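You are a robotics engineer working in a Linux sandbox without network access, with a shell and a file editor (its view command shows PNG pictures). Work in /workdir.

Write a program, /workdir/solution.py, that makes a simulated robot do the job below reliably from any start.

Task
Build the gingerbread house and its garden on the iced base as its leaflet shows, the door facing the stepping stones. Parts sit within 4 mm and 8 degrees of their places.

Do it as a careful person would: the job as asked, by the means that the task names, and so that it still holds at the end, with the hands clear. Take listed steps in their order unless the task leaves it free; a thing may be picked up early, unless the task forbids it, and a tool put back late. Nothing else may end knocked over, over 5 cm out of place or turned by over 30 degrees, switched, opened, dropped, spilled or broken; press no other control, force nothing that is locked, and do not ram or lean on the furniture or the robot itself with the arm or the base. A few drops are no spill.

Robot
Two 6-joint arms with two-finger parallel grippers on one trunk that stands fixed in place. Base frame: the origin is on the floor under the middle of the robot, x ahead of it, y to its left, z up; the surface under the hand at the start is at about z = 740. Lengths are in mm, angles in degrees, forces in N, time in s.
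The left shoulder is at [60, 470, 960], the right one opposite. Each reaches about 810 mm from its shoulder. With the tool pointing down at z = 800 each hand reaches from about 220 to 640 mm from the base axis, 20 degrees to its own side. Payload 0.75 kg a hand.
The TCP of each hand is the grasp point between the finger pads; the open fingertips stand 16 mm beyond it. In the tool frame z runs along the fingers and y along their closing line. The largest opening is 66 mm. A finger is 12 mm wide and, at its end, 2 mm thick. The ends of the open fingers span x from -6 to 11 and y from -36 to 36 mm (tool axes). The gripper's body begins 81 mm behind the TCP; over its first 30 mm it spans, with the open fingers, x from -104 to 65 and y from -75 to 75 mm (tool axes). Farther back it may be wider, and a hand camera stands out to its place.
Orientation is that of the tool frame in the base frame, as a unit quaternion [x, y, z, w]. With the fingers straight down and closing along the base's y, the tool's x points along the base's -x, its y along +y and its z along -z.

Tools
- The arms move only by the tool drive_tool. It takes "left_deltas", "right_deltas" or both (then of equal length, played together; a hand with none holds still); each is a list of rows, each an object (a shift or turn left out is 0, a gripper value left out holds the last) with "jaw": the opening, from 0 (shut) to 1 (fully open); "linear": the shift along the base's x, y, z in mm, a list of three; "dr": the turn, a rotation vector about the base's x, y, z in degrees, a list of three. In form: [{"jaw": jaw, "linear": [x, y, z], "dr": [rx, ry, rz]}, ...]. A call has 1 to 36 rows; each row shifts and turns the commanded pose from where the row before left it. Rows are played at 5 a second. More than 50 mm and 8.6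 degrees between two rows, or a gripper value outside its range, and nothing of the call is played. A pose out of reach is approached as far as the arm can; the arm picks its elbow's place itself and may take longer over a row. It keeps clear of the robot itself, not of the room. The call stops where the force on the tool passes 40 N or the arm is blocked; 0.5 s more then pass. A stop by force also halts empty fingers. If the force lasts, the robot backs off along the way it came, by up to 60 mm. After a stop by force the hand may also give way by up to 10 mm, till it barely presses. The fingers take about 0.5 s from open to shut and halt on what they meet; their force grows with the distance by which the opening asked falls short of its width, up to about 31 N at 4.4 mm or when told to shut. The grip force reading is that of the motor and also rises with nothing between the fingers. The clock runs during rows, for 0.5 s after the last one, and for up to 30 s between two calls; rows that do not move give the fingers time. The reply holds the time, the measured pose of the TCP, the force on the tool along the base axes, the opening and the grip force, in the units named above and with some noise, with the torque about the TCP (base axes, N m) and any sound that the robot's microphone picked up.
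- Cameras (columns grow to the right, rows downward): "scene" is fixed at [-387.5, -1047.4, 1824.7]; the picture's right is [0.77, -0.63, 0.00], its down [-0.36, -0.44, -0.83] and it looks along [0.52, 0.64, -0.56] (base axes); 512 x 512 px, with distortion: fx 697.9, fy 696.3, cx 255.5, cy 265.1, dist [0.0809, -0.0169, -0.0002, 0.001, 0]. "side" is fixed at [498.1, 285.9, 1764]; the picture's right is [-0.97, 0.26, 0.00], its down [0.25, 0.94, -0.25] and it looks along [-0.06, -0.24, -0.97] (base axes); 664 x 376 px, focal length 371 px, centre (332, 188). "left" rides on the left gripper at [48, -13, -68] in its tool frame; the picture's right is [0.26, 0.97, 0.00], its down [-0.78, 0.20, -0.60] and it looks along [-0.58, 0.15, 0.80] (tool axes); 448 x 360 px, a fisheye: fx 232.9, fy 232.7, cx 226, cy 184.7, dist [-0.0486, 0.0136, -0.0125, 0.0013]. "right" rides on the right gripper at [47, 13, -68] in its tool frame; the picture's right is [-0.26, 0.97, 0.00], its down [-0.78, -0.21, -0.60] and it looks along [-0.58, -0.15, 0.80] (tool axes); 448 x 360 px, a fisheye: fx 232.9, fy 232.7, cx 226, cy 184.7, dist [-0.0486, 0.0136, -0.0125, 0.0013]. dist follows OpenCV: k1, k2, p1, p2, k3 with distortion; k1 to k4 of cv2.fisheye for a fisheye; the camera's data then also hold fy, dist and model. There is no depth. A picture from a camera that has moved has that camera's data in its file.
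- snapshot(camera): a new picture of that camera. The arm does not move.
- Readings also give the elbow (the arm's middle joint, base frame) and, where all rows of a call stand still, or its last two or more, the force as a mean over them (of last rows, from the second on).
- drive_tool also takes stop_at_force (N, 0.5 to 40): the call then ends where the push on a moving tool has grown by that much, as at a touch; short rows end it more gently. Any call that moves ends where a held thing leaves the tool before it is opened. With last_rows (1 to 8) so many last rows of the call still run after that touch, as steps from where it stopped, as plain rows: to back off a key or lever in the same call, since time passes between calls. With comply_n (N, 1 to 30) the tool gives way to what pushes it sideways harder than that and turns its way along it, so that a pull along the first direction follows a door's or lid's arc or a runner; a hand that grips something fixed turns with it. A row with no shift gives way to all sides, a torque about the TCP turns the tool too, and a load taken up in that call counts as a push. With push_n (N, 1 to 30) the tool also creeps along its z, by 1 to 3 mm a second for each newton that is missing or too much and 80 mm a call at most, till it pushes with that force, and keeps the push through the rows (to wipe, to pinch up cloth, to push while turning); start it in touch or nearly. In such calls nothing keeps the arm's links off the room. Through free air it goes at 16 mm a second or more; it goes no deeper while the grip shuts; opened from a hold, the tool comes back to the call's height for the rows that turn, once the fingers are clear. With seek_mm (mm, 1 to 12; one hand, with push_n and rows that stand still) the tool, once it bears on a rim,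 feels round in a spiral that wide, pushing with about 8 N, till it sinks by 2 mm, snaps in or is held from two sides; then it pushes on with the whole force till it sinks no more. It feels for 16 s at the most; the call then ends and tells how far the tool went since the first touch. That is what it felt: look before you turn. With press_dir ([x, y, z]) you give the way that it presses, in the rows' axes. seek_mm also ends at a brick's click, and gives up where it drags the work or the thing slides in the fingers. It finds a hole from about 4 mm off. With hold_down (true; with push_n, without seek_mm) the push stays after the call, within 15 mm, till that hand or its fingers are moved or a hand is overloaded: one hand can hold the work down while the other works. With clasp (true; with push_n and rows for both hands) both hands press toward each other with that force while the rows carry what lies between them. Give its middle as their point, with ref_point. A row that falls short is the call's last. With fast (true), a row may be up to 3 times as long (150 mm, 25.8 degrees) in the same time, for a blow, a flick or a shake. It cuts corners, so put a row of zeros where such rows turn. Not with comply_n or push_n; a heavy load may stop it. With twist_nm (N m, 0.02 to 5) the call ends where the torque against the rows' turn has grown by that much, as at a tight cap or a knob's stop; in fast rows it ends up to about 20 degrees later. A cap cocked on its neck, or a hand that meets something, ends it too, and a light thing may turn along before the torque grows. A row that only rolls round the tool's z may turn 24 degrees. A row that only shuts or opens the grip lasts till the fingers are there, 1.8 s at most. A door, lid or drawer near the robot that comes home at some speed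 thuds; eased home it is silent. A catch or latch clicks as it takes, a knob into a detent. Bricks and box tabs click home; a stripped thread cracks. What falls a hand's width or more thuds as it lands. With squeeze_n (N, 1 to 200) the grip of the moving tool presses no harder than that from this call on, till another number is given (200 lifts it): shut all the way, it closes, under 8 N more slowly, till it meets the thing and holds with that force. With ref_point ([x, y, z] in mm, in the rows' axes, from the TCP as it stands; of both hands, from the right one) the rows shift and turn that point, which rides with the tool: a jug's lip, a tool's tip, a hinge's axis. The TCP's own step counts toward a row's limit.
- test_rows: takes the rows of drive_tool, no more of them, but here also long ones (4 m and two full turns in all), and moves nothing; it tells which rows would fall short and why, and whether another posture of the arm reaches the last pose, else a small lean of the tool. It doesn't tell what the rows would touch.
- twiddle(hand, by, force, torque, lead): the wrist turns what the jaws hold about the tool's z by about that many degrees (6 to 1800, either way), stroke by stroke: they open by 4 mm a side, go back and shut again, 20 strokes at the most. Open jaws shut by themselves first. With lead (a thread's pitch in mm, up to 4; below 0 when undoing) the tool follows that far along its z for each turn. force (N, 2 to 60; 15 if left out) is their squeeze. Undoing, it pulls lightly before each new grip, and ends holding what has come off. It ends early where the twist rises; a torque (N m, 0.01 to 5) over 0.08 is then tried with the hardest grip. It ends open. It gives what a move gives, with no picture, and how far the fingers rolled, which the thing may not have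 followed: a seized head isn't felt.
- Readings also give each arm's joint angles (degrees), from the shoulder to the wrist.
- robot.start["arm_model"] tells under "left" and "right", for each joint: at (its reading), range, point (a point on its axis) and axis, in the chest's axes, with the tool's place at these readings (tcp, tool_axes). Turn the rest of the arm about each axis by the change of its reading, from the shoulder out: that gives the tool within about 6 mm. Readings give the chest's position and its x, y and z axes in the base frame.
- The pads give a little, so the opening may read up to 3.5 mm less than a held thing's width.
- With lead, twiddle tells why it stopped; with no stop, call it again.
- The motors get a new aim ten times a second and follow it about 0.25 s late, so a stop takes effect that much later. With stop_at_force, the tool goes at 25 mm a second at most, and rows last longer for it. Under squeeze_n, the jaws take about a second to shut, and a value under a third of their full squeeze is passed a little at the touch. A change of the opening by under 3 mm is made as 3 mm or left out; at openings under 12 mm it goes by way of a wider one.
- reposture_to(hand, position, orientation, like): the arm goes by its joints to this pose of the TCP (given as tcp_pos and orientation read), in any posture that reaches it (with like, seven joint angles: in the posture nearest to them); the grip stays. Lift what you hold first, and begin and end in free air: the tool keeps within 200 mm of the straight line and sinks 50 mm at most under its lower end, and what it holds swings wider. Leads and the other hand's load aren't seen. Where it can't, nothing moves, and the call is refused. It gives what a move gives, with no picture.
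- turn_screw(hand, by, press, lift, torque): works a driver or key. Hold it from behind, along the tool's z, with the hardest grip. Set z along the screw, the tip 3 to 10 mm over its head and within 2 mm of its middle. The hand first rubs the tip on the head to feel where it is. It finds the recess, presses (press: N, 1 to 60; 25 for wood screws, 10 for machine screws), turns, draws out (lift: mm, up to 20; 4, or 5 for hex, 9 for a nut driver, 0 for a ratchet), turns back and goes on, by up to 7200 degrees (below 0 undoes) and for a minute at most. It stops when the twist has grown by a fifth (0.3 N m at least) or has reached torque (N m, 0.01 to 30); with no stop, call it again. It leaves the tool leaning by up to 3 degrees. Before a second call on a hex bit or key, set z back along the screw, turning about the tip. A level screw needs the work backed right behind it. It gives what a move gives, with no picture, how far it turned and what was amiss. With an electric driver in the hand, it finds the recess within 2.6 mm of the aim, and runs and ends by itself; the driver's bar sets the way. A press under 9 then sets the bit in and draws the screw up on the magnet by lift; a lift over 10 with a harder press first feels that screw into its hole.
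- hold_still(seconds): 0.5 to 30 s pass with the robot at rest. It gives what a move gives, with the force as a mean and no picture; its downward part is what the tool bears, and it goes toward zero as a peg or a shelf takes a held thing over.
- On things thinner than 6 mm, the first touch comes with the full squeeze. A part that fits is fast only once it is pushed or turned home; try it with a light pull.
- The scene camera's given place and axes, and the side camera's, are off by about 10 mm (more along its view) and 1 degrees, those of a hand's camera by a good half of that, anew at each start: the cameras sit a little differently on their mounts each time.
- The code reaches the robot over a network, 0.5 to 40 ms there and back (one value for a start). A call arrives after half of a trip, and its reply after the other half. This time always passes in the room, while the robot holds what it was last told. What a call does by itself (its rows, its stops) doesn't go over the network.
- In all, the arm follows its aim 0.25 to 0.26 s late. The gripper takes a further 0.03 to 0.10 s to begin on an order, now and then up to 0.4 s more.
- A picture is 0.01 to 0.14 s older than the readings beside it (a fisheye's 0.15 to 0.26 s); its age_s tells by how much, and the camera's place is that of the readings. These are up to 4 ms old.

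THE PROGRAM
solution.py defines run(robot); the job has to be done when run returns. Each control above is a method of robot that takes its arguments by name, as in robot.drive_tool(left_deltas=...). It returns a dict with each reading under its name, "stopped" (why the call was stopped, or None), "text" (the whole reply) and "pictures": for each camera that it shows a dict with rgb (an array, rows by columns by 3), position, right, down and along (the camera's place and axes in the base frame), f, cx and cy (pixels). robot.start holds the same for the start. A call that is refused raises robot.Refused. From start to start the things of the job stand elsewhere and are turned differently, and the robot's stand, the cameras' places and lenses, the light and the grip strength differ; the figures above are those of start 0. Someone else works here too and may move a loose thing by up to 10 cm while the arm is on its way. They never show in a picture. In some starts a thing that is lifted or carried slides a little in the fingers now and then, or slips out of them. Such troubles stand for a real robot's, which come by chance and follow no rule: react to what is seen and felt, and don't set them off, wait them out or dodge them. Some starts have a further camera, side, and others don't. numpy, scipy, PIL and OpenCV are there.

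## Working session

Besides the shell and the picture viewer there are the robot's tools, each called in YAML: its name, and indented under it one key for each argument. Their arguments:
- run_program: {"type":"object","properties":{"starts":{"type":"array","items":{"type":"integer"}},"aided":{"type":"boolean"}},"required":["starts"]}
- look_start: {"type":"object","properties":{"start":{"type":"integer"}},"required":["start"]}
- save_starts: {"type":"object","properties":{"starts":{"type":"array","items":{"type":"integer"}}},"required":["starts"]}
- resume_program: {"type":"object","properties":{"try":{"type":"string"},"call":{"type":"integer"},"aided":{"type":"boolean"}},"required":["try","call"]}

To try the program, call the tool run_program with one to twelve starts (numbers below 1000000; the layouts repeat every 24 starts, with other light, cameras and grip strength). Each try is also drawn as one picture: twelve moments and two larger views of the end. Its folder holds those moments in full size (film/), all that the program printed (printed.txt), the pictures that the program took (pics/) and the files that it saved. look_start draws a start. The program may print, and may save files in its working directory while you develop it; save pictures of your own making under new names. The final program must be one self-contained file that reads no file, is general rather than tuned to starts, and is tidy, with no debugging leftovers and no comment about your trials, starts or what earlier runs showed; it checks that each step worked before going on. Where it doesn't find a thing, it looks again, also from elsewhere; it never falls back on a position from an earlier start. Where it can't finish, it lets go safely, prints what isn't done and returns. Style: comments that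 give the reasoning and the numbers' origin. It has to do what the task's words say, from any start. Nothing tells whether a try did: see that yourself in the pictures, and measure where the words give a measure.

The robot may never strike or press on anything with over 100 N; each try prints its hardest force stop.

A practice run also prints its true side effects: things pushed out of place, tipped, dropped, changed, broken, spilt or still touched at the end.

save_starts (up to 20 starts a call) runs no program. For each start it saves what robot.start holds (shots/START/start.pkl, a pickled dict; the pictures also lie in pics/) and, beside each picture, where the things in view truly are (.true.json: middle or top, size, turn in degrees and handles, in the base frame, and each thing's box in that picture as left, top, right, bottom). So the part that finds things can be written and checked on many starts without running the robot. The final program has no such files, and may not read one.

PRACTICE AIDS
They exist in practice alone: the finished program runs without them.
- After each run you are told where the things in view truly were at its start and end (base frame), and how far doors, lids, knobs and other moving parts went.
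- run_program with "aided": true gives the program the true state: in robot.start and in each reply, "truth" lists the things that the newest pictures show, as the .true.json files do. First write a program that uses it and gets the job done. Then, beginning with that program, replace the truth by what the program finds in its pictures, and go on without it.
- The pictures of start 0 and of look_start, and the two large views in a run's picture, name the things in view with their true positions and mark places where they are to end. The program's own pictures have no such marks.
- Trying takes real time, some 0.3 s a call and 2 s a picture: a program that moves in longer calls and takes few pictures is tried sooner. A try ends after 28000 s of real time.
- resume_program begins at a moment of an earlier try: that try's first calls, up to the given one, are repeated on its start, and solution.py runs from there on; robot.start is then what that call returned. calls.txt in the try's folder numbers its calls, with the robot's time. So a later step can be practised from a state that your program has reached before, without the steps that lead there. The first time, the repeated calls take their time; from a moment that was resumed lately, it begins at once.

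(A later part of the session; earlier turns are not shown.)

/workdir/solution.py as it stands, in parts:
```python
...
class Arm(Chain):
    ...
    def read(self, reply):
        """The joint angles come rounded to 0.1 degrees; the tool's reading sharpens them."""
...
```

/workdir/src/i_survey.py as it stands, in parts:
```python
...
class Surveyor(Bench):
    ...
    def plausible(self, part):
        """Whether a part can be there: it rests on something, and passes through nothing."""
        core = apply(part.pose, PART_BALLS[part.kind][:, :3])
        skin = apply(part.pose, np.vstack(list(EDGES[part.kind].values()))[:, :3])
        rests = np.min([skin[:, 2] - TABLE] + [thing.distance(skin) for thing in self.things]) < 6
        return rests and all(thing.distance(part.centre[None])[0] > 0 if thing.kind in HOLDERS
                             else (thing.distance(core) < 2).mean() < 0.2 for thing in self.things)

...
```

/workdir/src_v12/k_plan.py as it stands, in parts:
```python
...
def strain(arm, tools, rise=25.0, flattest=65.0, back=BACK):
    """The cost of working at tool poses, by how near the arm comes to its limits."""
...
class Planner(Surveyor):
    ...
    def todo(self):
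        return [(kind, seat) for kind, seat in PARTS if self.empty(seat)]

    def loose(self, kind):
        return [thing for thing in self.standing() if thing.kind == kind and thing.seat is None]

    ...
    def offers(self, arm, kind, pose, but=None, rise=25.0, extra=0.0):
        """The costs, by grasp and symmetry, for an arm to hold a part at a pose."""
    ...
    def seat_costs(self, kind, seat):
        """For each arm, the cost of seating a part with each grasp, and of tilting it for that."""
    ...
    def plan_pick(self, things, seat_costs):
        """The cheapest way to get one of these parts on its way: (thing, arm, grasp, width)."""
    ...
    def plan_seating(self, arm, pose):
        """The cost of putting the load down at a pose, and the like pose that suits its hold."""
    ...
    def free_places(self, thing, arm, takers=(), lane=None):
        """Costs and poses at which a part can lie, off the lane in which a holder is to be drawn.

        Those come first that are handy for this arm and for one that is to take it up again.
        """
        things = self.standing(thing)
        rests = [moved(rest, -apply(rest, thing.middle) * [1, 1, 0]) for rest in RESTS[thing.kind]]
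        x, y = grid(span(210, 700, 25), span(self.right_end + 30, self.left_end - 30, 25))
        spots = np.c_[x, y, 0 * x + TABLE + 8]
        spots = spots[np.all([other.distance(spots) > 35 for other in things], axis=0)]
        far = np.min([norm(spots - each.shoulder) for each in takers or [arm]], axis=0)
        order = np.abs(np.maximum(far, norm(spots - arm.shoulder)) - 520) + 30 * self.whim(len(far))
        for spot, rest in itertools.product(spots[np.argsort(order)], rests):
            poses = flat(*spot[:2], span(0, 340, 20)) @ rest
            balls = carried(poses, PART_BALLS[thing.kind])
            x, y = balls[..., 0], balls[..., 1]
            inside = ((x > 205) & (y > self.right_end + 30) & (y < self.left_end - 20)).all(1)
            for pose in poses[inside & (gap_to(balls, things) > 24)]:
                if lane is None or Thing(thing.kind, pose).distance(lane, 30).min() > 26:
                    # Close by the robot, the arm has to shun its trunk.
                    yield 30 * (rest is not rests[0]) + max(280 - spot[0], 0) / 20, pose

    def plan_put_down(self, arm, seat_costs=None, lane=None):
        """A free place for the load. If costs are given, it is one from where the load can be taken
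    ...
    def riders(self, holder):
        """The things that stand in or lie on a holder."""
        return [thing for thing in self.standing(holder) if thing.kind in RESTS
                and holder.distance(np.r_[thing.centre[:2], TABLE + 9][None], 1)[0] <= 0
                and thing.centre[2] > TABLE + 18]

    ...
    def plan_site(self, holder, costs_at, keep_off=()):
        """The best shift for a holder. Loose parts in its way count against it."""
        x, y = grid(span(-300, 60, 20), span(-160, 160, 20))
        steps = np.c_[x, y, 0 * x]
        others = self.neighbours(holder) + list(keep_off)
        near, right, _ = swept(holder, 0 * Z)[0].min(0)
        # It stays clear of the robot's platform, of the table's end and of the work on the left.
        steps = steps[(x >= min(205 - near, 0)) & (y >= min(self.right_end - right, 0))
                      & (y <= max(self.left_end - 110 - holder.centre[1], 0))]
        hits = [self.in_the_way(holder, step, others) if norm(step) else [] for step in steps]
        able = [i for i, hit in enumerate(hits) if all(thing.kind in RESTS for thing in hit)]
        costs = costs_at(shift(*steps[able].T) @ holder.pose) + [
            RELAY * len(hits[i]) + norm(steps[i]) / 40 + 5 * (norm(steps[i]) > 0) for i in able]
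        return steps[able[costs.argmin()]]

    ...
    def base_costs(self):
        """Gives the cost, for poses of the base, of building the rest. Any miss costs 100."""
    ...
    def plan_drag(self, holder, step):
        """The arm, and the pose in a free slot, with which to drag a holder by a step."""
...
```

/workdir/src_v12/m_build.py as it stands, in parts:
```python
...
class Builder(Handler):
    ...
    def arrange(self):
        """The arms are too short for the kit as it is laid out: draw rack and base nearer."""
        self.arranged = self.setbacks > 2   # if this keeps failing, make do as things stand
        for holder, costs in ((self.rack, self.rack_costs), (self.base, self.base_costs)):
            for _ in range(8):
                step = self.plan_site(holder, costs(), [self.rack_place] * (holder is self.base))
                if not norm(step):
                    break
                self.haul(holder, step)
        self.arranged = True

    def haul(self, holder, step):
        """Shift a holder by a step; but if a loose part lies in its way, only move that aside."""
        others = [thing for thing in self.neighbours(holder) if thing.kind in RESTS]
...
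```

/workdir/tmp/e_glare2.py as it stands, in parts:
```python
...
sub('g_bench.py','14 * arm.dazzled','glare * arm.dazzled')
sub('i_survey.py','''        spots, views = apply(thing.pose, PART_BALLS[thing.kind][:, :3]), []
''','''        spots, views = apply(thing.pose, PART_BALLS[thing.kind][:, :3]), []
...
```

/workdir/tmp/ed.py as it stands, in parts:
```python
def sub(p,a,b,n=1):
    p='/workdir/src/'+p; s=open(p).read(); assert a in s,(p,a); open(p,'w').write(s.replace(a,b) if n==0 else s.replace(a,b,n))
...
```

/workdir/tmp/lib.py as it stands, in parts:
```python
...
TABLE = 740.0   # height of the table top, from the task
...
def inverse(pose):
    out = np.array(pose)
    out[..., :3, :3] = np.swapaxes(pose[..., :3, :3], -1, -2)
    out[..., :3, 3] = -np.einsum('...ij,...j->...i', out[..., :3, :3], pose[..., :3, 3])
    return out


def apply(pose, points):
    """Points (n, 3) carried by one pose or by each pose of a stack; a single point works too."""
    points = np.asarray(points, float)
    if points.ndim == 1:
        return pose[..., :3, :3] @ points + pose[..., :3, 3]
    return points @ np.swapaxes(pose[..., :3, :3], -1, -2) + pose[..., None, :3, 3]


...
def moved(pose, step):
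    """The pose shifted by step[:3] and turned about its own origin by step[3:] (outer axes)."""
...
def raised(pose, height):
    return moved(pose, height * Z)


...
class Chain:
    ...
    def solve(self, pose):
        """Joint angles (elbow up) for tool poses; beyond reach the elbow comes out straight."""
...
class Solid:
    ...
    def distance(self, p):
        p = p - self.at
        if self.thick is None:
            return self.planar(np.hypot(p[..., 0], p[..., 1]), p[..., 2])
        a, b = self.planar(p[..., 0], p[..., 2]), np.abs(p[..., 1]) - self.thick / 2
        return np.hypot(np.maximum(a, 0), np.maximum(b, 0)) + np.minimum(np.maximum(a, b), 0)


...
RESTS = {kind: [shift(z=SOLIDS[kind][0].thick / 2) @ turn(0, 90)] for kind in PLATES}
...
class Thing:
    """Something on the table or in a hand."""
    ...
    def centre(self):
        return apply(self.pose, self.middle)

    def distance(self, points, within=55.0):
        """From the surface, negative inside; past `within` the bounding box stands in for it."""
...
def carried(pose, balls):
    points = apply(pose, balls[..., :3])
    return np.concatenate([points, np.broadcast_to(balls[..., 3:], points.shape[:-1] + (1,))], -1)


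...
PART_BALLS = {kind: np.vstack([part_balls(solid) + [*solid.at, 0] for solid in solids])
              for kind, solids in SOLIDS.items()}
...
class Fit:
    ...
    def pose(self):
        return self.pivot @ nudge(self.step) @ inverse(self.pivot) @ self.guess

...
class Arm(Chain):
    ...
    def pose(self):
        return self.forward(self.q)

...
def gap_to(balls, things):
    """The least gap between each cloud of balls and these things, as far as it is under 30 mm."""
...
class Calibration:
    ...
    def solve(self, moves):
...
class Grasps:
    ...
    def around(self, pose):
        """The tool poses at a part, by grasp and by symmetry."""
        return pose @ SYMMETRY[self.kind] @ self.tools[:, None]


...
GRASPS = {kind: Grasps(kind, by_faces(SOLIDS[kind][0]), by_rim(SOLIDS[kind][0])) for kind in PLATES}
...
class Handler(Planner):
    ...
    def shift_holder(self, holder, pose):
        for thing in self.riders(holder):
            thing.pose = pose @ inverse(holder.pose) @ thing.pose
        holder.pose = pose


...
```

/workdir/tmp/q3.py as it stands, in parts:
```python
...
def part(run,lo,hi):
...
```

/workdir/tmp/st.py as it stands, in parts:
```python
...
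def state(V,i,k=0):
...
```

```bash
cd /workdir/tmp; cat st.py; cat ed.py; grep -n "cramped" ../src/*.py; grep -n "def gap_to" -A12 ../src/*.py; grep -n "stem" ../runs/048_start196/note.txt | head -60
```

```text
"state(V,i): a Builder on a kinematic stand-in, as things stood at view i"
from sv import *
import lib as S
class Rb:
    class Refused(Exception): pass
    def __init__(s,k): s.start=pickle.load(open(f'/workdir/shots/{k%24}/start.pkl','rb'))
def state(V,i,k=0):
    b=S.Builder(Rb(k)); d=V[i].d
    for arm in b.arms:
        w=[v for v in V[:i+2] if v.d['arm']==arm.name][-1].d if arm.name!=d['arm'] else d
        arm.reading,arm.zero,arm.mount=w['reading'],w['zero'],w['mount']; arm.gap=w.get('gap',66)
        def go(path,gap=None,free=True,arm=arm):
            arm.reading=path[-1]-arm.zero; arm.gap=arm.gap if gap is None else gap
            if arm.load: arm.load.pose=arm.pose@arm.hold
        arm.follow=go; arm.anchor=lambda:None
    for kind,p,seated,held in d['things']:
        t=S.Thing(kind,p); b.things.append(t)
        if kind=='base': b.base=t
        if kind=='rack': b.rack=t; b.left_end=355
        if kind=='block': b.right_end=t.centre[1]-115
        if seated:
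            t.seat=inverse(b.base.pose)@p
        if held:
            arm=min(b.arms,key=lambda a:norm(a.pose[:3,3]-t.centre)); arm.load=t; arm.hold=inverse(arm.pose)@p; arm.grasp=inverse(arm.hold)
            arm.width={'lollipop':23,'roof':19,'stem':18,'cap':28.5,'candy stick':9}.get(kind,6.5); arm.gap=arm.width-2
    r0=[t for t in next(v for v in V if any(t[0]=='rack' for t in v.d['things']) and any(t[0]=='block' for t in v.d['things'])).d['things'] if t[0]=='rack'][0]
    b.rack_place=S.Thing('rack',r0[1]); b.left_end=b.rack_place.centre[1]+125; b.floor,b.far_end=TABLE,np.inf; b.arranged=True
    return b
def sub(p,a,b,n=1):
    p='/workdir/src/'+p; s=open(p).read(); assert a in s,(p,a); open(p,'w').write(s.replace(a,b) if n==0 else s.replace(a,b,n))
def between(p,a,b,new):
    "replace from the start of a up to the start of b (b=None: to the end)"
    p='/workdir/src/'+p; s=open(p).read(); i=s.index(a); j=len(s) if b is None else s.index(b,i+1); open(p,'w').write(s[:i]+new+s[j:])
../src/c_shapes.py:125:        self.cramped = False   # no grasp was found for it where it lies
../src/k_plan.py:450:            for thing in [thing for thing in self.things if thing.cramped]:   # give it room
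../src/l_handle.py:43:        thing.seat, thing.cramped, arm.faults = None, False, 0
../src/m_build.py:131:        self.arranged, thing.cramped = False, thing not in self.riders(self.base)
../src/g_bench.py:14:def gap_to(balls, things):
../src/g_bench.py-15-    """The least gap between each cloud of balls and these things, as far as it is under 30 mm."""
../src/g_bench.py-16-    points, gaps = balls[..., :3], np.full(balls.shape[:-2], 30.0)
../src/g_bench.py-17-    low, high = points.reshape(-1, 3).min(0) - 70, points.reshape(-1, 3).max(0) + 70
../src/g_bench.py-18-    for thing in things:
../src/g_bench.py-19-        if norm(thing.centre - np.clip(thing.centre, low, high)) < norm(thing.size):
../src/g_bench.py-20-            gaps = np.minimum(gaps, (thing.distance(points) - balls[..., 3]).min(-1))
../src/g_bench.py-21-    return gaps
../src/g_bench.py-22-
../src/g_bench.py-23-
../src/g_bench.py-24-def off_platform(balls):
../src/g_bench.py-25-    """The least gap between each cloud of balls and the platform on which the robot stands."""
../src/g_bench.py-26-    return (np.maximum(balls[..., 0] - 170, balls[..., 2] - 835) - balls[..., 3]).min(-1)
7:[ 425  245  33] confirm stem [ 693. -298.  760.] 0.62 False m0.61 n156 [ 0.3  1.3  1.8  0.3  1.8 -2. ] 2
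8:[ 441  257  35] confirm stem [ 610. -277.  762.] 0.32 False m0.35 n130 [ 1.4 -0.4 -1.2  1.  -0.2  0.2] 2
9:[ 467  273  37] confirm stem [ 695. -299.  751.] 0.33 False m0.40 n158 [-0.7  0.2  0.1  0.1  0.2 -1.9] 2
10:[ 493  288  39] confirm stem [511. 273. 781.] 0.34 False m0.43 n97 [ 0.1  0.2 -0.3 -0.  -0.1  0.5] 2
11:[ 505  288  39] prepare missing ['stem'] ['base [501.  43. 749.]', 'leaflet [838.  40. 875.]', 'rack [533. 317. 746.]', 'block [ 346. -216.  750.]', 'roof [ 541. -183.  756.]', 'roof [ 655. -201.  755.]', 'candy stick [ 372. -231.  764.]', 'lollipop [320.   2. 747.]', 'lollipop [ 676. -104.  747.]', 'cap [ 296. -263.  768.]']
17:[ 625  381  52] confirm stem [ 692. -297.  761.] 0.68 False m0.61 n159 [-0.   0.   0.   0.2  0.3 -0.4] 2
18:[ 655  398  54] confirm stem [764. 275. 747.] 0.58 False m0.18 n117 [ -7.  -13.6   0.2   0.1  -0.2  -0.8] 2
19:[ 671  410  56] confirm stem [ 745. -331.  748.] 0.38 False m0.41 n167 [ 0.5  0.2 -0.2  0.6 -0.  -0.3] 2
20:[ 691  423  58] confirm stem [511. 274. 781.] 0.48 False m0.47 n92 [-0.3  0.4 -0.5  0.5 -0.1  0.8] 2
21:[ 705  433  60] confirm stem [413. 222. 781.] 0.35 False m0.31 n124 [-0.  -0.   0.2  1.  -0.1 -0. ] 2
22:[ 727  445  62] confirm stem [449. 225. 765.] 0.38 False m0.47 n125 [-0.2  0.  -0.5 -0.9 -0.1  0.5] 2
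23:[ 741  455  64] confirm stem [444. 220. 768.] 0.35 False m0.27 n154 [ 7.   1.3  1.   0.  -0.3  0.5] 2
24:[ 749  455  64] take_stock missing ['stem']
37:[ 956  576  80] confirm stem [ 776. -174.  762.] 0.48 False m0.00 n0 [0. 0. 0. 0. 0. 0.] 2
38:[ 956  576  80] confirm stem [ 810. -182.  763.] 0.46 False m0.00 n0 [0. 0. 0. 0. 0. 0.] 2
39:[ 997  592  82] confirm stem [603. 235. 778.] 0.35 False m0.27 n146 [-0.  -0.1 -1.3  0.5 -0.9  0.6] 2
40:[1019  602  84] confirm stem [492. 263. 782.] 0.31 False m0.35 n87 [ 0.   0.1  0.1 -2.6 -0.5 -2.1] 2
41:[1057  617  86] confirm stem [664. 245. 769.] 0.4 False m0.23 n156 [-5.2 -7.6 -0.7  0.6  2.1  9.2] 2
42:[1081  626  88] confirm stem [449. 224. 768.] 0.35 False m0.35 n83 [-0.3  0.  -0.3 -0.6 -0.  -0.3] 2
43:[1120  642  90] confirm stem [717. 231. 767.] 0.39 False m0.59 n65 [-0.1  0.1  0.1  0.2  0.1  0.1] 2
44:[1144  652  92] confirm stem [ 715. -144.  768.] 0.39 False m0.73 n52 [ 0.  -0.1 -0.4 -0.2  0.1  0.2] 2
45:[1144  652  92] take_stock missing ['stem']
188:[2885 1549 226] confirm stem [ 694. -299.  761.] 0.54 True m0.58 n159 [ 0.2 -0.3 -0.3 -0.   0.2 -0.2] 2
283:[3735 1930 294] inspect stem [ 692. -297.  759.]m0.77 n70 [ 0.3 -0.  -0.2 -0.7 -0.2  0.4]
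284:[3785 1953 295] pick False stem [ 692. -297.  759.] right tilt 47 gap 44.0 slack 15
285:[3790 1956 296] inspect stem [ 692. -297.  759.]m0.87 n78 [ 0.8  0.4 -0.4 -1.  -0.9  0.3]
289:[3849 1988 298] pick True stem [ 697. -296.  779.] right tilt 48 gap 17.9 slack 13
292:[3950 2034 301] inspect TROUBLE the stem is no longer where it was [('inspect', 2849)]
308:[4179 2162 320] confirm stem [244.  -9. 760.] 0.53 False m0.49 n133 [ 0.1 -0.1  0.3  0.2 -0.8  0.5] 2
309:[4210 2181 322] confirm stem [243.  -3. 748.] 0.76 True m0.70 n171 [ 0.1 -0.6 -0.4  2.   0.7 -1.1] 2
311:[4219 2185 323] inspect stem [244.  -5. 747.]m0.74 n81 [ 0.8 -1.2 -1.3  0.3 -0.1 -0.1]
312:[4220 2185 323] step TROUBLE no stem can be reached [('step', 3001), ('build_in', 2977), ('take', 2872)]
329:[4443 2314 342] inspect stem [243.  -3. 749.]m0.87 n90 [-0.6  1.9 -1.7 -2.4 -0.8 -0.2]
330:[4444 2314 342] step TROUBLE no stem can be reached [('step', 2999), ('arrange', 2882), ('haul', 2891), ('take', 2872)]
348:[4654 2439 359] inspect stem [243.  -3. 749.]m0.86 n91 [-0.3 -0.1 -2.9 -1.7 -0.5 -1.1]
349:[4656 2439 359] step TROUBLE no stem can be reached [('step', 2999), ('arrange', 2882), ('haul', 2891), ('take', 2872)]
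366:[4862 2564 376] inspect stem [243.  -3. 750.]m0.87 n90 [-0.1 -0.1 -2.8 -1.7 -0.5 -0.9]
367:[4863 2564 376] step TROUBLE no stem can be reached [('step', 2999), ('arrange', 2882), ('haul', 2891), ('take', 2872)]
386:[5082 2687 393] inspect stem [243.  -3. 751.]m0.84 n102 [-0.2  0.3 -2.7  1.7  0.5  1.5]
387:[5083 2687 393] step TROUBLE no stem can be reached [('step', 2999), ('arrange', 2882), ('haul', 2891), ('take', 2872)]
404:[5278 2800 410] inspect stem [243.  -3. 751.]m0.84 n90 [-0.3 -0.1 -3.1 -1.6 -0.4 -1.5]
405:[5279 2800 410] step TROUBLE no stem can be reached [('step', 2999), ('arrange', 2882), ('haul', 2891), ('take', 2872)]
422:[5501 2918 428] inspect stem [243.  -3. 749.]m0.67 n174 [-0.   0.   0.1  0.6 -0.8  0.4]
423:[5502 2918 428] step TROUBLE no stem can be reached [('step', 2999), ('arrange', 2882), ('haul', 2891), ('take', 2872)]
441:[5721 3038 445] inspect stem [243.  -3. 750.]m0.81 n102 [-0.8  0.6 -1.8  1.   0.2 -0.3]
442:[5722 3038 445] step TROUBLE no stem can be reached [('step', 2999), ('arrange', 2882), ('haul', 2891), ('take', 2872)]
```

```bash
cd /workdir; python3 - <<'E'
import sys; sys.path.insert(0,'tmp')
from ed import *
sub('k_plan.py',"""        able = [i for i, hit in enumerate(hits) if all(thing.kind in RESTS for thing in hit)]
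""","""        able = [i for i, hit in enumerate(hits)
                if all(thing.kind in RESTS and not thing.cramped for thing in hit)]
""")
E
python3 build.py; cd tmp; cat > q40.py <<'E'
from q3 import *
import time
def st(i):
    V=part('048_start196',0,48)+part('048_start196',i-12,i+3); idx=len(V)-3
    return state(V,idx,4)
b=st(323)
print([(t.kind,t.centre.round(),t.seat is not None) for t in b.things])
stem=b.loose('stem')[0]; print(stem.pose.round(2))
print('gap to base',S.gap_to(S.carried(stem.pose[None],S.PART_BALLS['stem']),[b.base]))
kind,seat=b.todo()[0]; print(kind)
seat=[s for k,s in b.todo() if k=='stem'][0]
for arm in b.arms:
    o=b.offers(arm,'stem',stem.pose,stem); print(arm.name,o.min(), S.strain(arm,S.GRASPS['stem'].around(stem.pose)).min())
stem.cramped=True
t=time.time(); step=b.plan_site(b.base,b.base_costs(),[b.rack_place]); print('step',step,time.time()-t)
b.shift_holder(b.base,moved(b.base.pose,step))
for arm in b.arms:
    o=b.offers(arm,'stem',stem.pose,stem); print(arm.name,o.min())
for dx in (20,40,60,80,100):
  for dy in (-80,0,80):
    b=st(323); stem=b.loose('stem')[0]; b.shift_holder(b.base,moved(b.base.pose,np.array([dx,dy,0.])))
    print(dx,dy,[round(float(b.offers(arm,'stem',stem.pose,stem).min()),1) for arm in b.arms])
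E
time python3 q40.py
```

```text
[('base', array([370.,  47., 748.]), False), ('leaflet', array([838.,  40., 875.]), False), ('rack', array([533., 317., 746.]), False), ('window gable', array([304.,   8., 802.]), True), ('wall', array([341.,  52., 778.]), True), ('door gable', array([384.,  13., 802.]), True), ('footed tree', array([381., 138., 782.]), True), ('footed tree', array([306., 133., 782.]), True), ('pointed tree', array([381., 138., 794.]), True), ('wall', array([347., -31., 778.]), True), ('pointed tree', array([306., 133., 794.]), True), ('fence', array([402., 364., 764.]), False), ('fence', array([421., 235., 765.]), False), ('fence', array([413., 299., 763.]), False), ('block', array([ 346., -216.,  750.]), False), ('roof', array([341.,  48., 833.]), True), ('roof', array([347., -27., 833.]), True), ('lollipop', array([ 435., -276.,  748.]), False), ('lollipop', array([ 676., -104.,  747.]), False), ('cap', array([ 296., -263.,  768.]), False), ('candy stick', array([344.,  10., 857.]), True), ('stem', array([244.,  -5., 750.]), False)]
[[ -0.96  -0.04  -0.28 250.12]
 [ -0.28   0.15   0.95 -25.78]
 [  0.     0.99  -0.16 753.75]
 [  0.     0.     0.     1.  ]]
gap to base [20.34]
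stem
left inf 0.6732481780303474
right inf 0.8111914079809044
step [20.  0.  0.] 0.3683888912200928
left inf
right inf
20 -80 [17.5, 18.2]
20 0 [inf, inf]
20 80 [3.6, 2.6]
40 -80 [3.5, 3.8]
40 0 [17.5, 18.2]
40 80 [3.6, 2.6]
60 -80 [3.5, 2.6]
60 0 [4.5, 2.6]
60 80 [3.5, 2.6]
80 -80 [3.5, 2.6]
80 0 [3.5, 2.6]
80 80 [3.5, 2.6]
100 -80 [3.5, 2.6]
100 0 [3.5, 2.6]
100 80 [3.5, 2.6]
real	3m1.118s
user	2m34.110s
sys	0m26.216s
```

```bash
cd /workdir; sed -n 112,160p src/c_shapes.py; grep -n "def apply" -A8 src/a_maths.py; grep -n "def carried" -A8 src/*.py; grep -n "no place to look" -B30 -A6 src/g_bench.py | sed -n 1,80p
```

```text
RESTS.update({'roof': [shift()], 'candy stick': [shift(z=4.5) @ turn(0, 90)],
              'lollipop': [shift(z=BALL_RADIUS) @ turn(0, 79.8)],
              'stem': [shift(z=9.2) @ turn(0, 99.4) @ shift(z=-19), shift()],
              'cap': [shift(), shift(z=15.3) @ turn(0, 180)]})


class Thing:
    """Something on the table or in a hand."""

    def __init__(self, kind, pose):
        self.kind, self.pose = kind, pose
        self.seat = None   # once built in: its pose on the base
        self.lost = False   # it is not at its pose any more
        self.cramped = False   # no grasp was found for it where it lies
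        solids = SOLIDS[kind]
        low = np.min([solid.centre - solid.size for solid in solids], axis=0)
        high = np.max([solid.centre + solid.size for solid in solids], axis=0)
        self.middle, self.size = (low + high) / 2, (high - low) / 2

    @property
    def centre(self):
        return apply(self.pose, self.middle)

    def distance(self, points, within=55.0):
        """From the surface, negative inside; past `within` the bounding box stands in for it."""
        local = (points - self.pose[:3, 3]) @ self.pose[:3, :3]
        out = norm(np.maximum(np.abs(local - self.middle) - self.size, 0))
        near = out < within
        out[near] = np.min([solid.distance(local[near]) for solid in SOLIDS[self.kind]], axis=0)
        return out


# ---------------------------------------------------------------------------------------------
# The hand as a cloud of balls (x, y, z, radius in the tool frame)
# ---------------------------------------------------------------------------------------------

TIP_X, TIP_Z, TIP_HALF = 3.3, 15.5, 5.4   # middle and half width of a fingertip's edge


def finger_balls():
    """A finger is a wedge that widens by 0.3 and thickens by 0.36 mm for each mm from its tip."""
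    balls = []
    for depth in (1, 3, 6, 10, 14, 19, 25, 32, 40, 50, 60, 72, 85):
        grown = min(depth, 68)
        radius, half = 1 + 0.14 * grown, TIP_HALF + 0.3 * grown
        for x in np.linspace(radius - half, half - radius, 4):
            balls.append((TIP_X - 0.03 * grown + x, 0.08 * grown + radius, TIP_Z - depth, radius))
    return np.array(balls)

56:def apply(pose, points):
57-    """Points (n, 3) carried by one pose or by each pose of a stack; a single point works too."""
58-    points = np.asarray(points, float)
59-    if points.ndim == 1:
60-        return pose[..., :3, :3] @ points + pose[..., :3, 3]
61-    return points @ np.swapaxes(pose[..., :3, :3], -1, -2) + pose[..., None, :3, 3]
62-
63-
64-def nudge(step):
src/c_shapes.py:178:def carried(pose, balls):
src/c_shapes.py-179-    points = apply(pose, balls[..., :3])
src/c_shapes.py-180-    return np.concatenate([points, np.broadcast_to(balls[..., 3:], points.shape[:-1] + (1,))], -1)
src/c_shapes.py-181-
src/c_shapes.py-182-
src/c_shapes.py-183-def part_balls(solid):
src/c_shapes.py-184-    """Balls along a solid's rim, or along its axis if it is round."""
src/c_shapes.py-185-    if solid.thick is None:
src/c_shapes.py-186-        heights = np.linspace(solid.half[0, 1], solid.half[-1, 1], 14)[1:-1]
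196-        offers = []
197-        for arm in arms or [arm for arm in self.arms if not arm.load]:
198-            poses = cameras @ inverse(arm.mount)
199-            index = np.flatnonzero(arm.slack(poses) > 5)
200-            q = arm.solve(poses[index])
201-            costs = np.abs(q - arm.q).max(1) / 45 + (distance[index] - distances[0]) / 25
202-            costs += wish(unit(cameras[index, :3, 3] - spots.mean(0)), q) + self.whim(len(q))
203-            costs += glare * arm.dazzled
204-            offers += [(cost, i, self.arms.index(arm), poses[i], False)
205-                       for cost, i in zip(costs, index)]
206-        # Each offer is weighed roughly, then with what hides the points, then tried.
207-        heapq.heapify(offers)
208-        things, sight, tries = [t for t in self.things if t not in but], {}, 0
209-        while offers and tries < 10:
210-            cost, i, side, pose, weighed = heapq.heappop(offers)
211-            arm = self.arms[side]
212-            q, blockers = arm.solve(pose), self.other(arm).balls(loaded=False)
213-            if not weighed:
214-                eye = side, i // 12   # twelve rolls share one place
215-                if eye not in sight:
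216-                    sight[eye] = in_sight(cameras[i, :3, 3], spots, blockers, things).mean()
217-                if sight[eye] > 0.15 and self.room_for(arm, q, OPEN, not shoo) > self.ROOMY:
218-                    crowded = ball_gaps(arm.balls(q, OPEN), blockers) < self.ALOOF
219-                    cost += 14 * (1 - sight[eye]) + 3 * crowded
220-                    heapq.heappush(offers, (cost, i, side, pose, True))
221-                continue
222-            with contextlib.suppress(Trouble):
223-                if self.travel(arm, pose, OPEN, shoo, must=tries > 3):
224-                    return arm
225-            tries += 1
226:        raise Trouble('no place to look from')
```

```bash
cd /workdir; python3 - <<'E'
import sys; sys.path.insert(0,'tmp')
from ed import *
sub('k_plan.py',"""            for thing in [thing for thing in self.things if thing.cramped]:   # give it room
                beside = self.base.pose @ inverse(poses) @ thing.pose
                total += 4 * (30 - gap_to(carried(beside, PART_BALLS[thing.kind]), [self.base]))
""","""            for thing in [thing for thing in self.things if thing.cramped]:
                beside = self.base.pose @ inverse(poses) @ thing.pose
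                gaps = self.base.distance(apply(beside, PART_BALLS[thing.kind][:, :3])).min(-1)
                total += 2 * np.maximum(70 - gaps, 0)   # leave half a hand's width beside it
""")
sub('k_plan.py',"""            for pose in poses[inside & (gap_to(balls, things) > 24)]:
                if lane is None or Thing(thing.kind, pose).distance(lane, 30).min() > 26:
                    # Close by the robot, the arm has to shun its trunk.
                    yield 30 * (rest is not rests[0]) + max(280 - spot[0], 0) / 20, pose
""","""            # Close by the robot the arm has to shun its trunk; what topples there is hard to get at.
            cost = max(280 - spot[0], 0) / 20
            for pose in poses[inside & (gap_to(balls, things) > 24)]:
                if lane is None or Thing(thing.kind, pose).distance(lane, 30).min() > 26:
                    yield cost if rest is rests[0] else 30 + 4 * cost, pose
""")
sub('i_survey.py',"""        rests = np.min([skin[:, 2] - TABLE] + [thing.distance(skin) for thing in self.things]) < 6
""","""        rests = np.min([skin[:, 2] - TABLE] + [thing.distance(skin) for thing in self.things
                                               if thing.kind != 'leaflet']) < 6
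""")
sub('m_build.py',"""        self.arranged, thing.cramped = False, thing not in self.riders(self.base)
""","""        thing.lost = thing.cramped   # if making room for it has not helped, it may be misjudged
        self.arranged, thing.cramped = False, thing not in self.riders(self.base)
""")
E
python3 build.py; awk 'length>100' src/*.py; cd tmp; cat > q41.py <<'E'
from q3 import *
import time
V=part('048_start196',0,48)+part('048_start196',311,326)
def st(): return state(V,len(V)-3,4)
b=st(); stem=b.loose('stem')[0]
stem.cramped=True
t=time.time(); step=b.plan_site(b.base,b.base_costs(),[b.rack_place]); print('step',step,time.time()-t)
print(b.plan_drag(b.base,step)[0].name)
b.shift_holder(b.base,moved(b.base.pose,step))
print([b.offers(arm,'stem',stem.pose,stem).min() for arm in b.arms])
print('next',b.plan_site(b.base,b.base_costs(),[b.rack_place]))
seat=[s for k,s in b.todo() if k=='stem'][0]
sc=b.seat_costs('stem',seat); plan=b.plan_pick([stem],sc); print(plan[1].name,[c.min() for c in sc.values()])
thing,arm,grasp,width=plan
arm.reading=arm.solve(raised(thing.pose@grasp,24))-arm.zero; arm.load=thing; arm.hold=inverse(grasp); arm.grasp=grasp; arm.width=width; arm.gap=width; thing.pose=arm.pose@arm.hold
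print(b.plan_seating(arm,b.base.pose@seat)[0], b.plan_put_down(arm,sc).round(2))
E
time python3 q41.py
```

```text
            # Close by the robot the arm has to shun its trunk; what topples there is hard to get at.
step [60.  0.  0.] 0.33327198028564453
left
[np.float64(4.46773349720403), np.float64(2.6135333834356413)]
next [0. 0. 0.]
right [np.float64(3.6375438622123455), np.float64(inf)]
inf [[   1.      0.      0.    485.  ]
 [   0.     -0.16   -0.99 -253.8 ]
 [   0.      0.99   -0.16  752.3 ]
 [   0.      0.      0.      1.  ]]
real	0m53.907s
user	0m51.850s
sys	0m2.080s
```

```bash
cd /workdir; python3 - <<'E'
import sys; sys.path.insert(0,'tmp')
from ed import *
sub('k_plan.py',"""            # Close by the robot the arm has to shun its trunk; what topples there is hard to get at.
""","""            # Near the robot the arm has to shun its trunk; what topples there is hard to get at.
""")
sub('m_build.py',"""        thing.lost = thing.cramped   # if making room for it has not helped, it may be misjudged
""","""        thing.lost = self.setbacks % 3 == 2   # if making room does not help, it may be misjudged
""")
sub('m_build.py',"""                self.haul(holder, step)
        self.arranged = True
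""","""                self.haul(holder, step)
        self.arranged = True
        for thing in self.things:
            thing.cramped = False
""")
E
python3 build.py final; awk 'length>100' src/*.py; diff final_v12.py solution.py; cd tmp; time timeout 400 python3 fake2.py 11 7 | tail -12
```

```text
598a599,616
> def dimmed(rgb):
>     """An overexposed picture at about the usual brightness, with a guess at what has burnt out.
> 
>     Red burns out first, then green. Most things here are some shade of brown, in which red exceeds
>     green about as green exceeds blue. Where blue has gone too, the thing is far brighter yet, and
>     is given a tint that passes for any of the pale colours; as glare spills a pixel over an edge,
>     the rim of such a patch is left as it is. In sRGB a gain scales the value plus 14.
>     """
>     rgb = np.float32(rgb)
>     red, green, blue = np.moveaxis(np.log(rgb + 14), -1, 0)
>     burnt = np.clip((rgb - [232, 232, 215]) / [18, 18, 35], 0, 1)
>     pale = burnt[..., 1] * burnt[..., 2]
>     green = green + burnt[..., 1] * (1 - pale) * np.maximum(blue + 0.25 - green, 0)
>     red = red + burnt[..., 0] * np.maximum(green + 0.9 * (green - blue) - red, 0)
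>     tint = np.multiply.outer(pale * cv2.GaussianBlur(pale, (0, 0), 1) ** 2, [0.54, 0.5, 0.38])
>     return np.clip(np.exp(np.dstack([red, green, blue]) + tint) / 1.7 - 14, 0, 255)
> 
> 
993a1012,1013
>         # A camera keeps its exposure. Set right, it burns out no more than the icing and the paper.
>         self.dazzled = (picture['rgb'][..., 1] >= 250).mean() > 0.22
1304a1325,1326
>         if arm.dazzled:
>             picture = {**picture, 'rgb': dimmed(picture['rgb'])}
1315c1337
<              shoo=True):
---
>              shoo=True, glare=5.0):
1318c1340,1341
<         `wish` adds a cost, in seconds of travel, for each way to the eye and its posture.
---
>         `wish` adds a cost, in seconds of travel, for each way to the eye and its posture; `glare`
>         is the cost of a dazzled camera.
1320a1344,1345
>         if any(arm.dazzled for arm in self.arms):   # the other may have to look from afar
>             distances = (*distances, 400, 480)
1332a1358
>             costs += glare * arm.dazzled
1488c1514
<         if len(rgb) > 20:
---
>         if len(rgb) > 20 and not arm.dazzled:
1666c1692,1693
<         rests = np.min([skin[:, 2] - TABLE] + [thing.distance(skin) for thing in self.things]) < 6
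---
>         rests = np.min([skin[:, 2] - TABLE] + [thing.distance(skin) for thing in self.things
>                                                if thing.kind != 'leaflet']) < 6
1711a1739
>         glare = 20 if thing.kind == 'stem' else 5   # it burns out along with the table's sheen
1713c1741
<             views.append(self.look(spots, wish=wish, but=[thing]))
---
>             views.append(self.look(spots, wish=wish, but=[thing], glare=glare))
2177a2206,2207
>             # Near the robot the arm has to shun its trunk; what topples there is hard to get at.
>             cost = max(280 - spot[0], 0) / 20
2180,2181c2210
<                     # Close by the robot, the arm has to shun its trunk.
<                     yield 30 * (rest is not rests[0]) + max(280 - spot[0], 0) / 20, pose
---
>                     yield cost if rest is rests[0] else 30 + 4 * cost, pose
2251c2280,2281
<         able = [i for i, hit in enumerate(hits) if all(thing.kind in RESTS for thing in hit)]
---
>         able = [i for i, hit in enumerate(hits)
>                 if all(thing.kind in RESTS and not thing.cramped for thing in hit)]
2282c2312
<             for thing in [thing for thing in self.things if thing.cramped]:   # give it room
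---
>             for thing in [thing for thing in self.things if thing.cramped]:
2284c2314,2315
<                 total += 4 * (30 - gap_to(carried(beside, PART_BALLS[thing.kind]), [self.base]))
---
>                 gaps = self.base.distance(apply(beside, PART_BALLS[thing.kind][:, :3])).min(-1)
>                 total += 2 * np.maximum(70 - gaps, 0)   # leave half a hand's width beside it
2843a2875
>         thing.lost = self.setbacks % 3 == 2   # if making room does not help, it may be misjudged
2856a2889,2890
>         for thing in self.things:
>             thing.cramped = False
11 loll:R_ roof:R_ base [-200.   20.] wall:L>L1 wall:L>L1 wind:L>L0 door:L>L1 roof:R>R1 roof:R>R2 cand:R>R1 foot:L>L2 foot:L>L4 poin:L~>R6 poin:L~>R2 stem:R>R2 loll:R>R2 loll:R_ loll:R>R1 cap:R>R2 fenc:L>L4 fenc:L~>R6 fenc:L~>R1 | 1123 s sim, 162 cpu
7 rack [-100.    0.] base [-180.   20.] wall:L>L1 wall:L>L1 wind:L>L0 door:L>L2 roof:R>R2 roof:R>R1 cand:R>R2 foot:L>L1 foot:L>L7 poin:L~~>L2 poin:L~>R6 stem:R>R3 loll:R>R1 loll:R>R2 cap:R>R2 fenc:L~>R3 fenc:L~~~>R2 fenc:L~>R2 rack [100.   0.] | 1209 s sim, 101 cpu
real	4m24.479s
user	4m18.949s
sys	0m5.171s
```

```bash
cd /workdir; cp solution.py final_v13.py; rm -rf src_v13; cp -r src src_v13; md5sum solution.py; grep -n -i "truth\|pickle\|open(" solution.py; python3 -c "import ast;ast.parse(open('solution.py').read())"; pgrep -af python | head
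```

```text
ca64e088751db35cef5018403c1d59a7  solution.py
```

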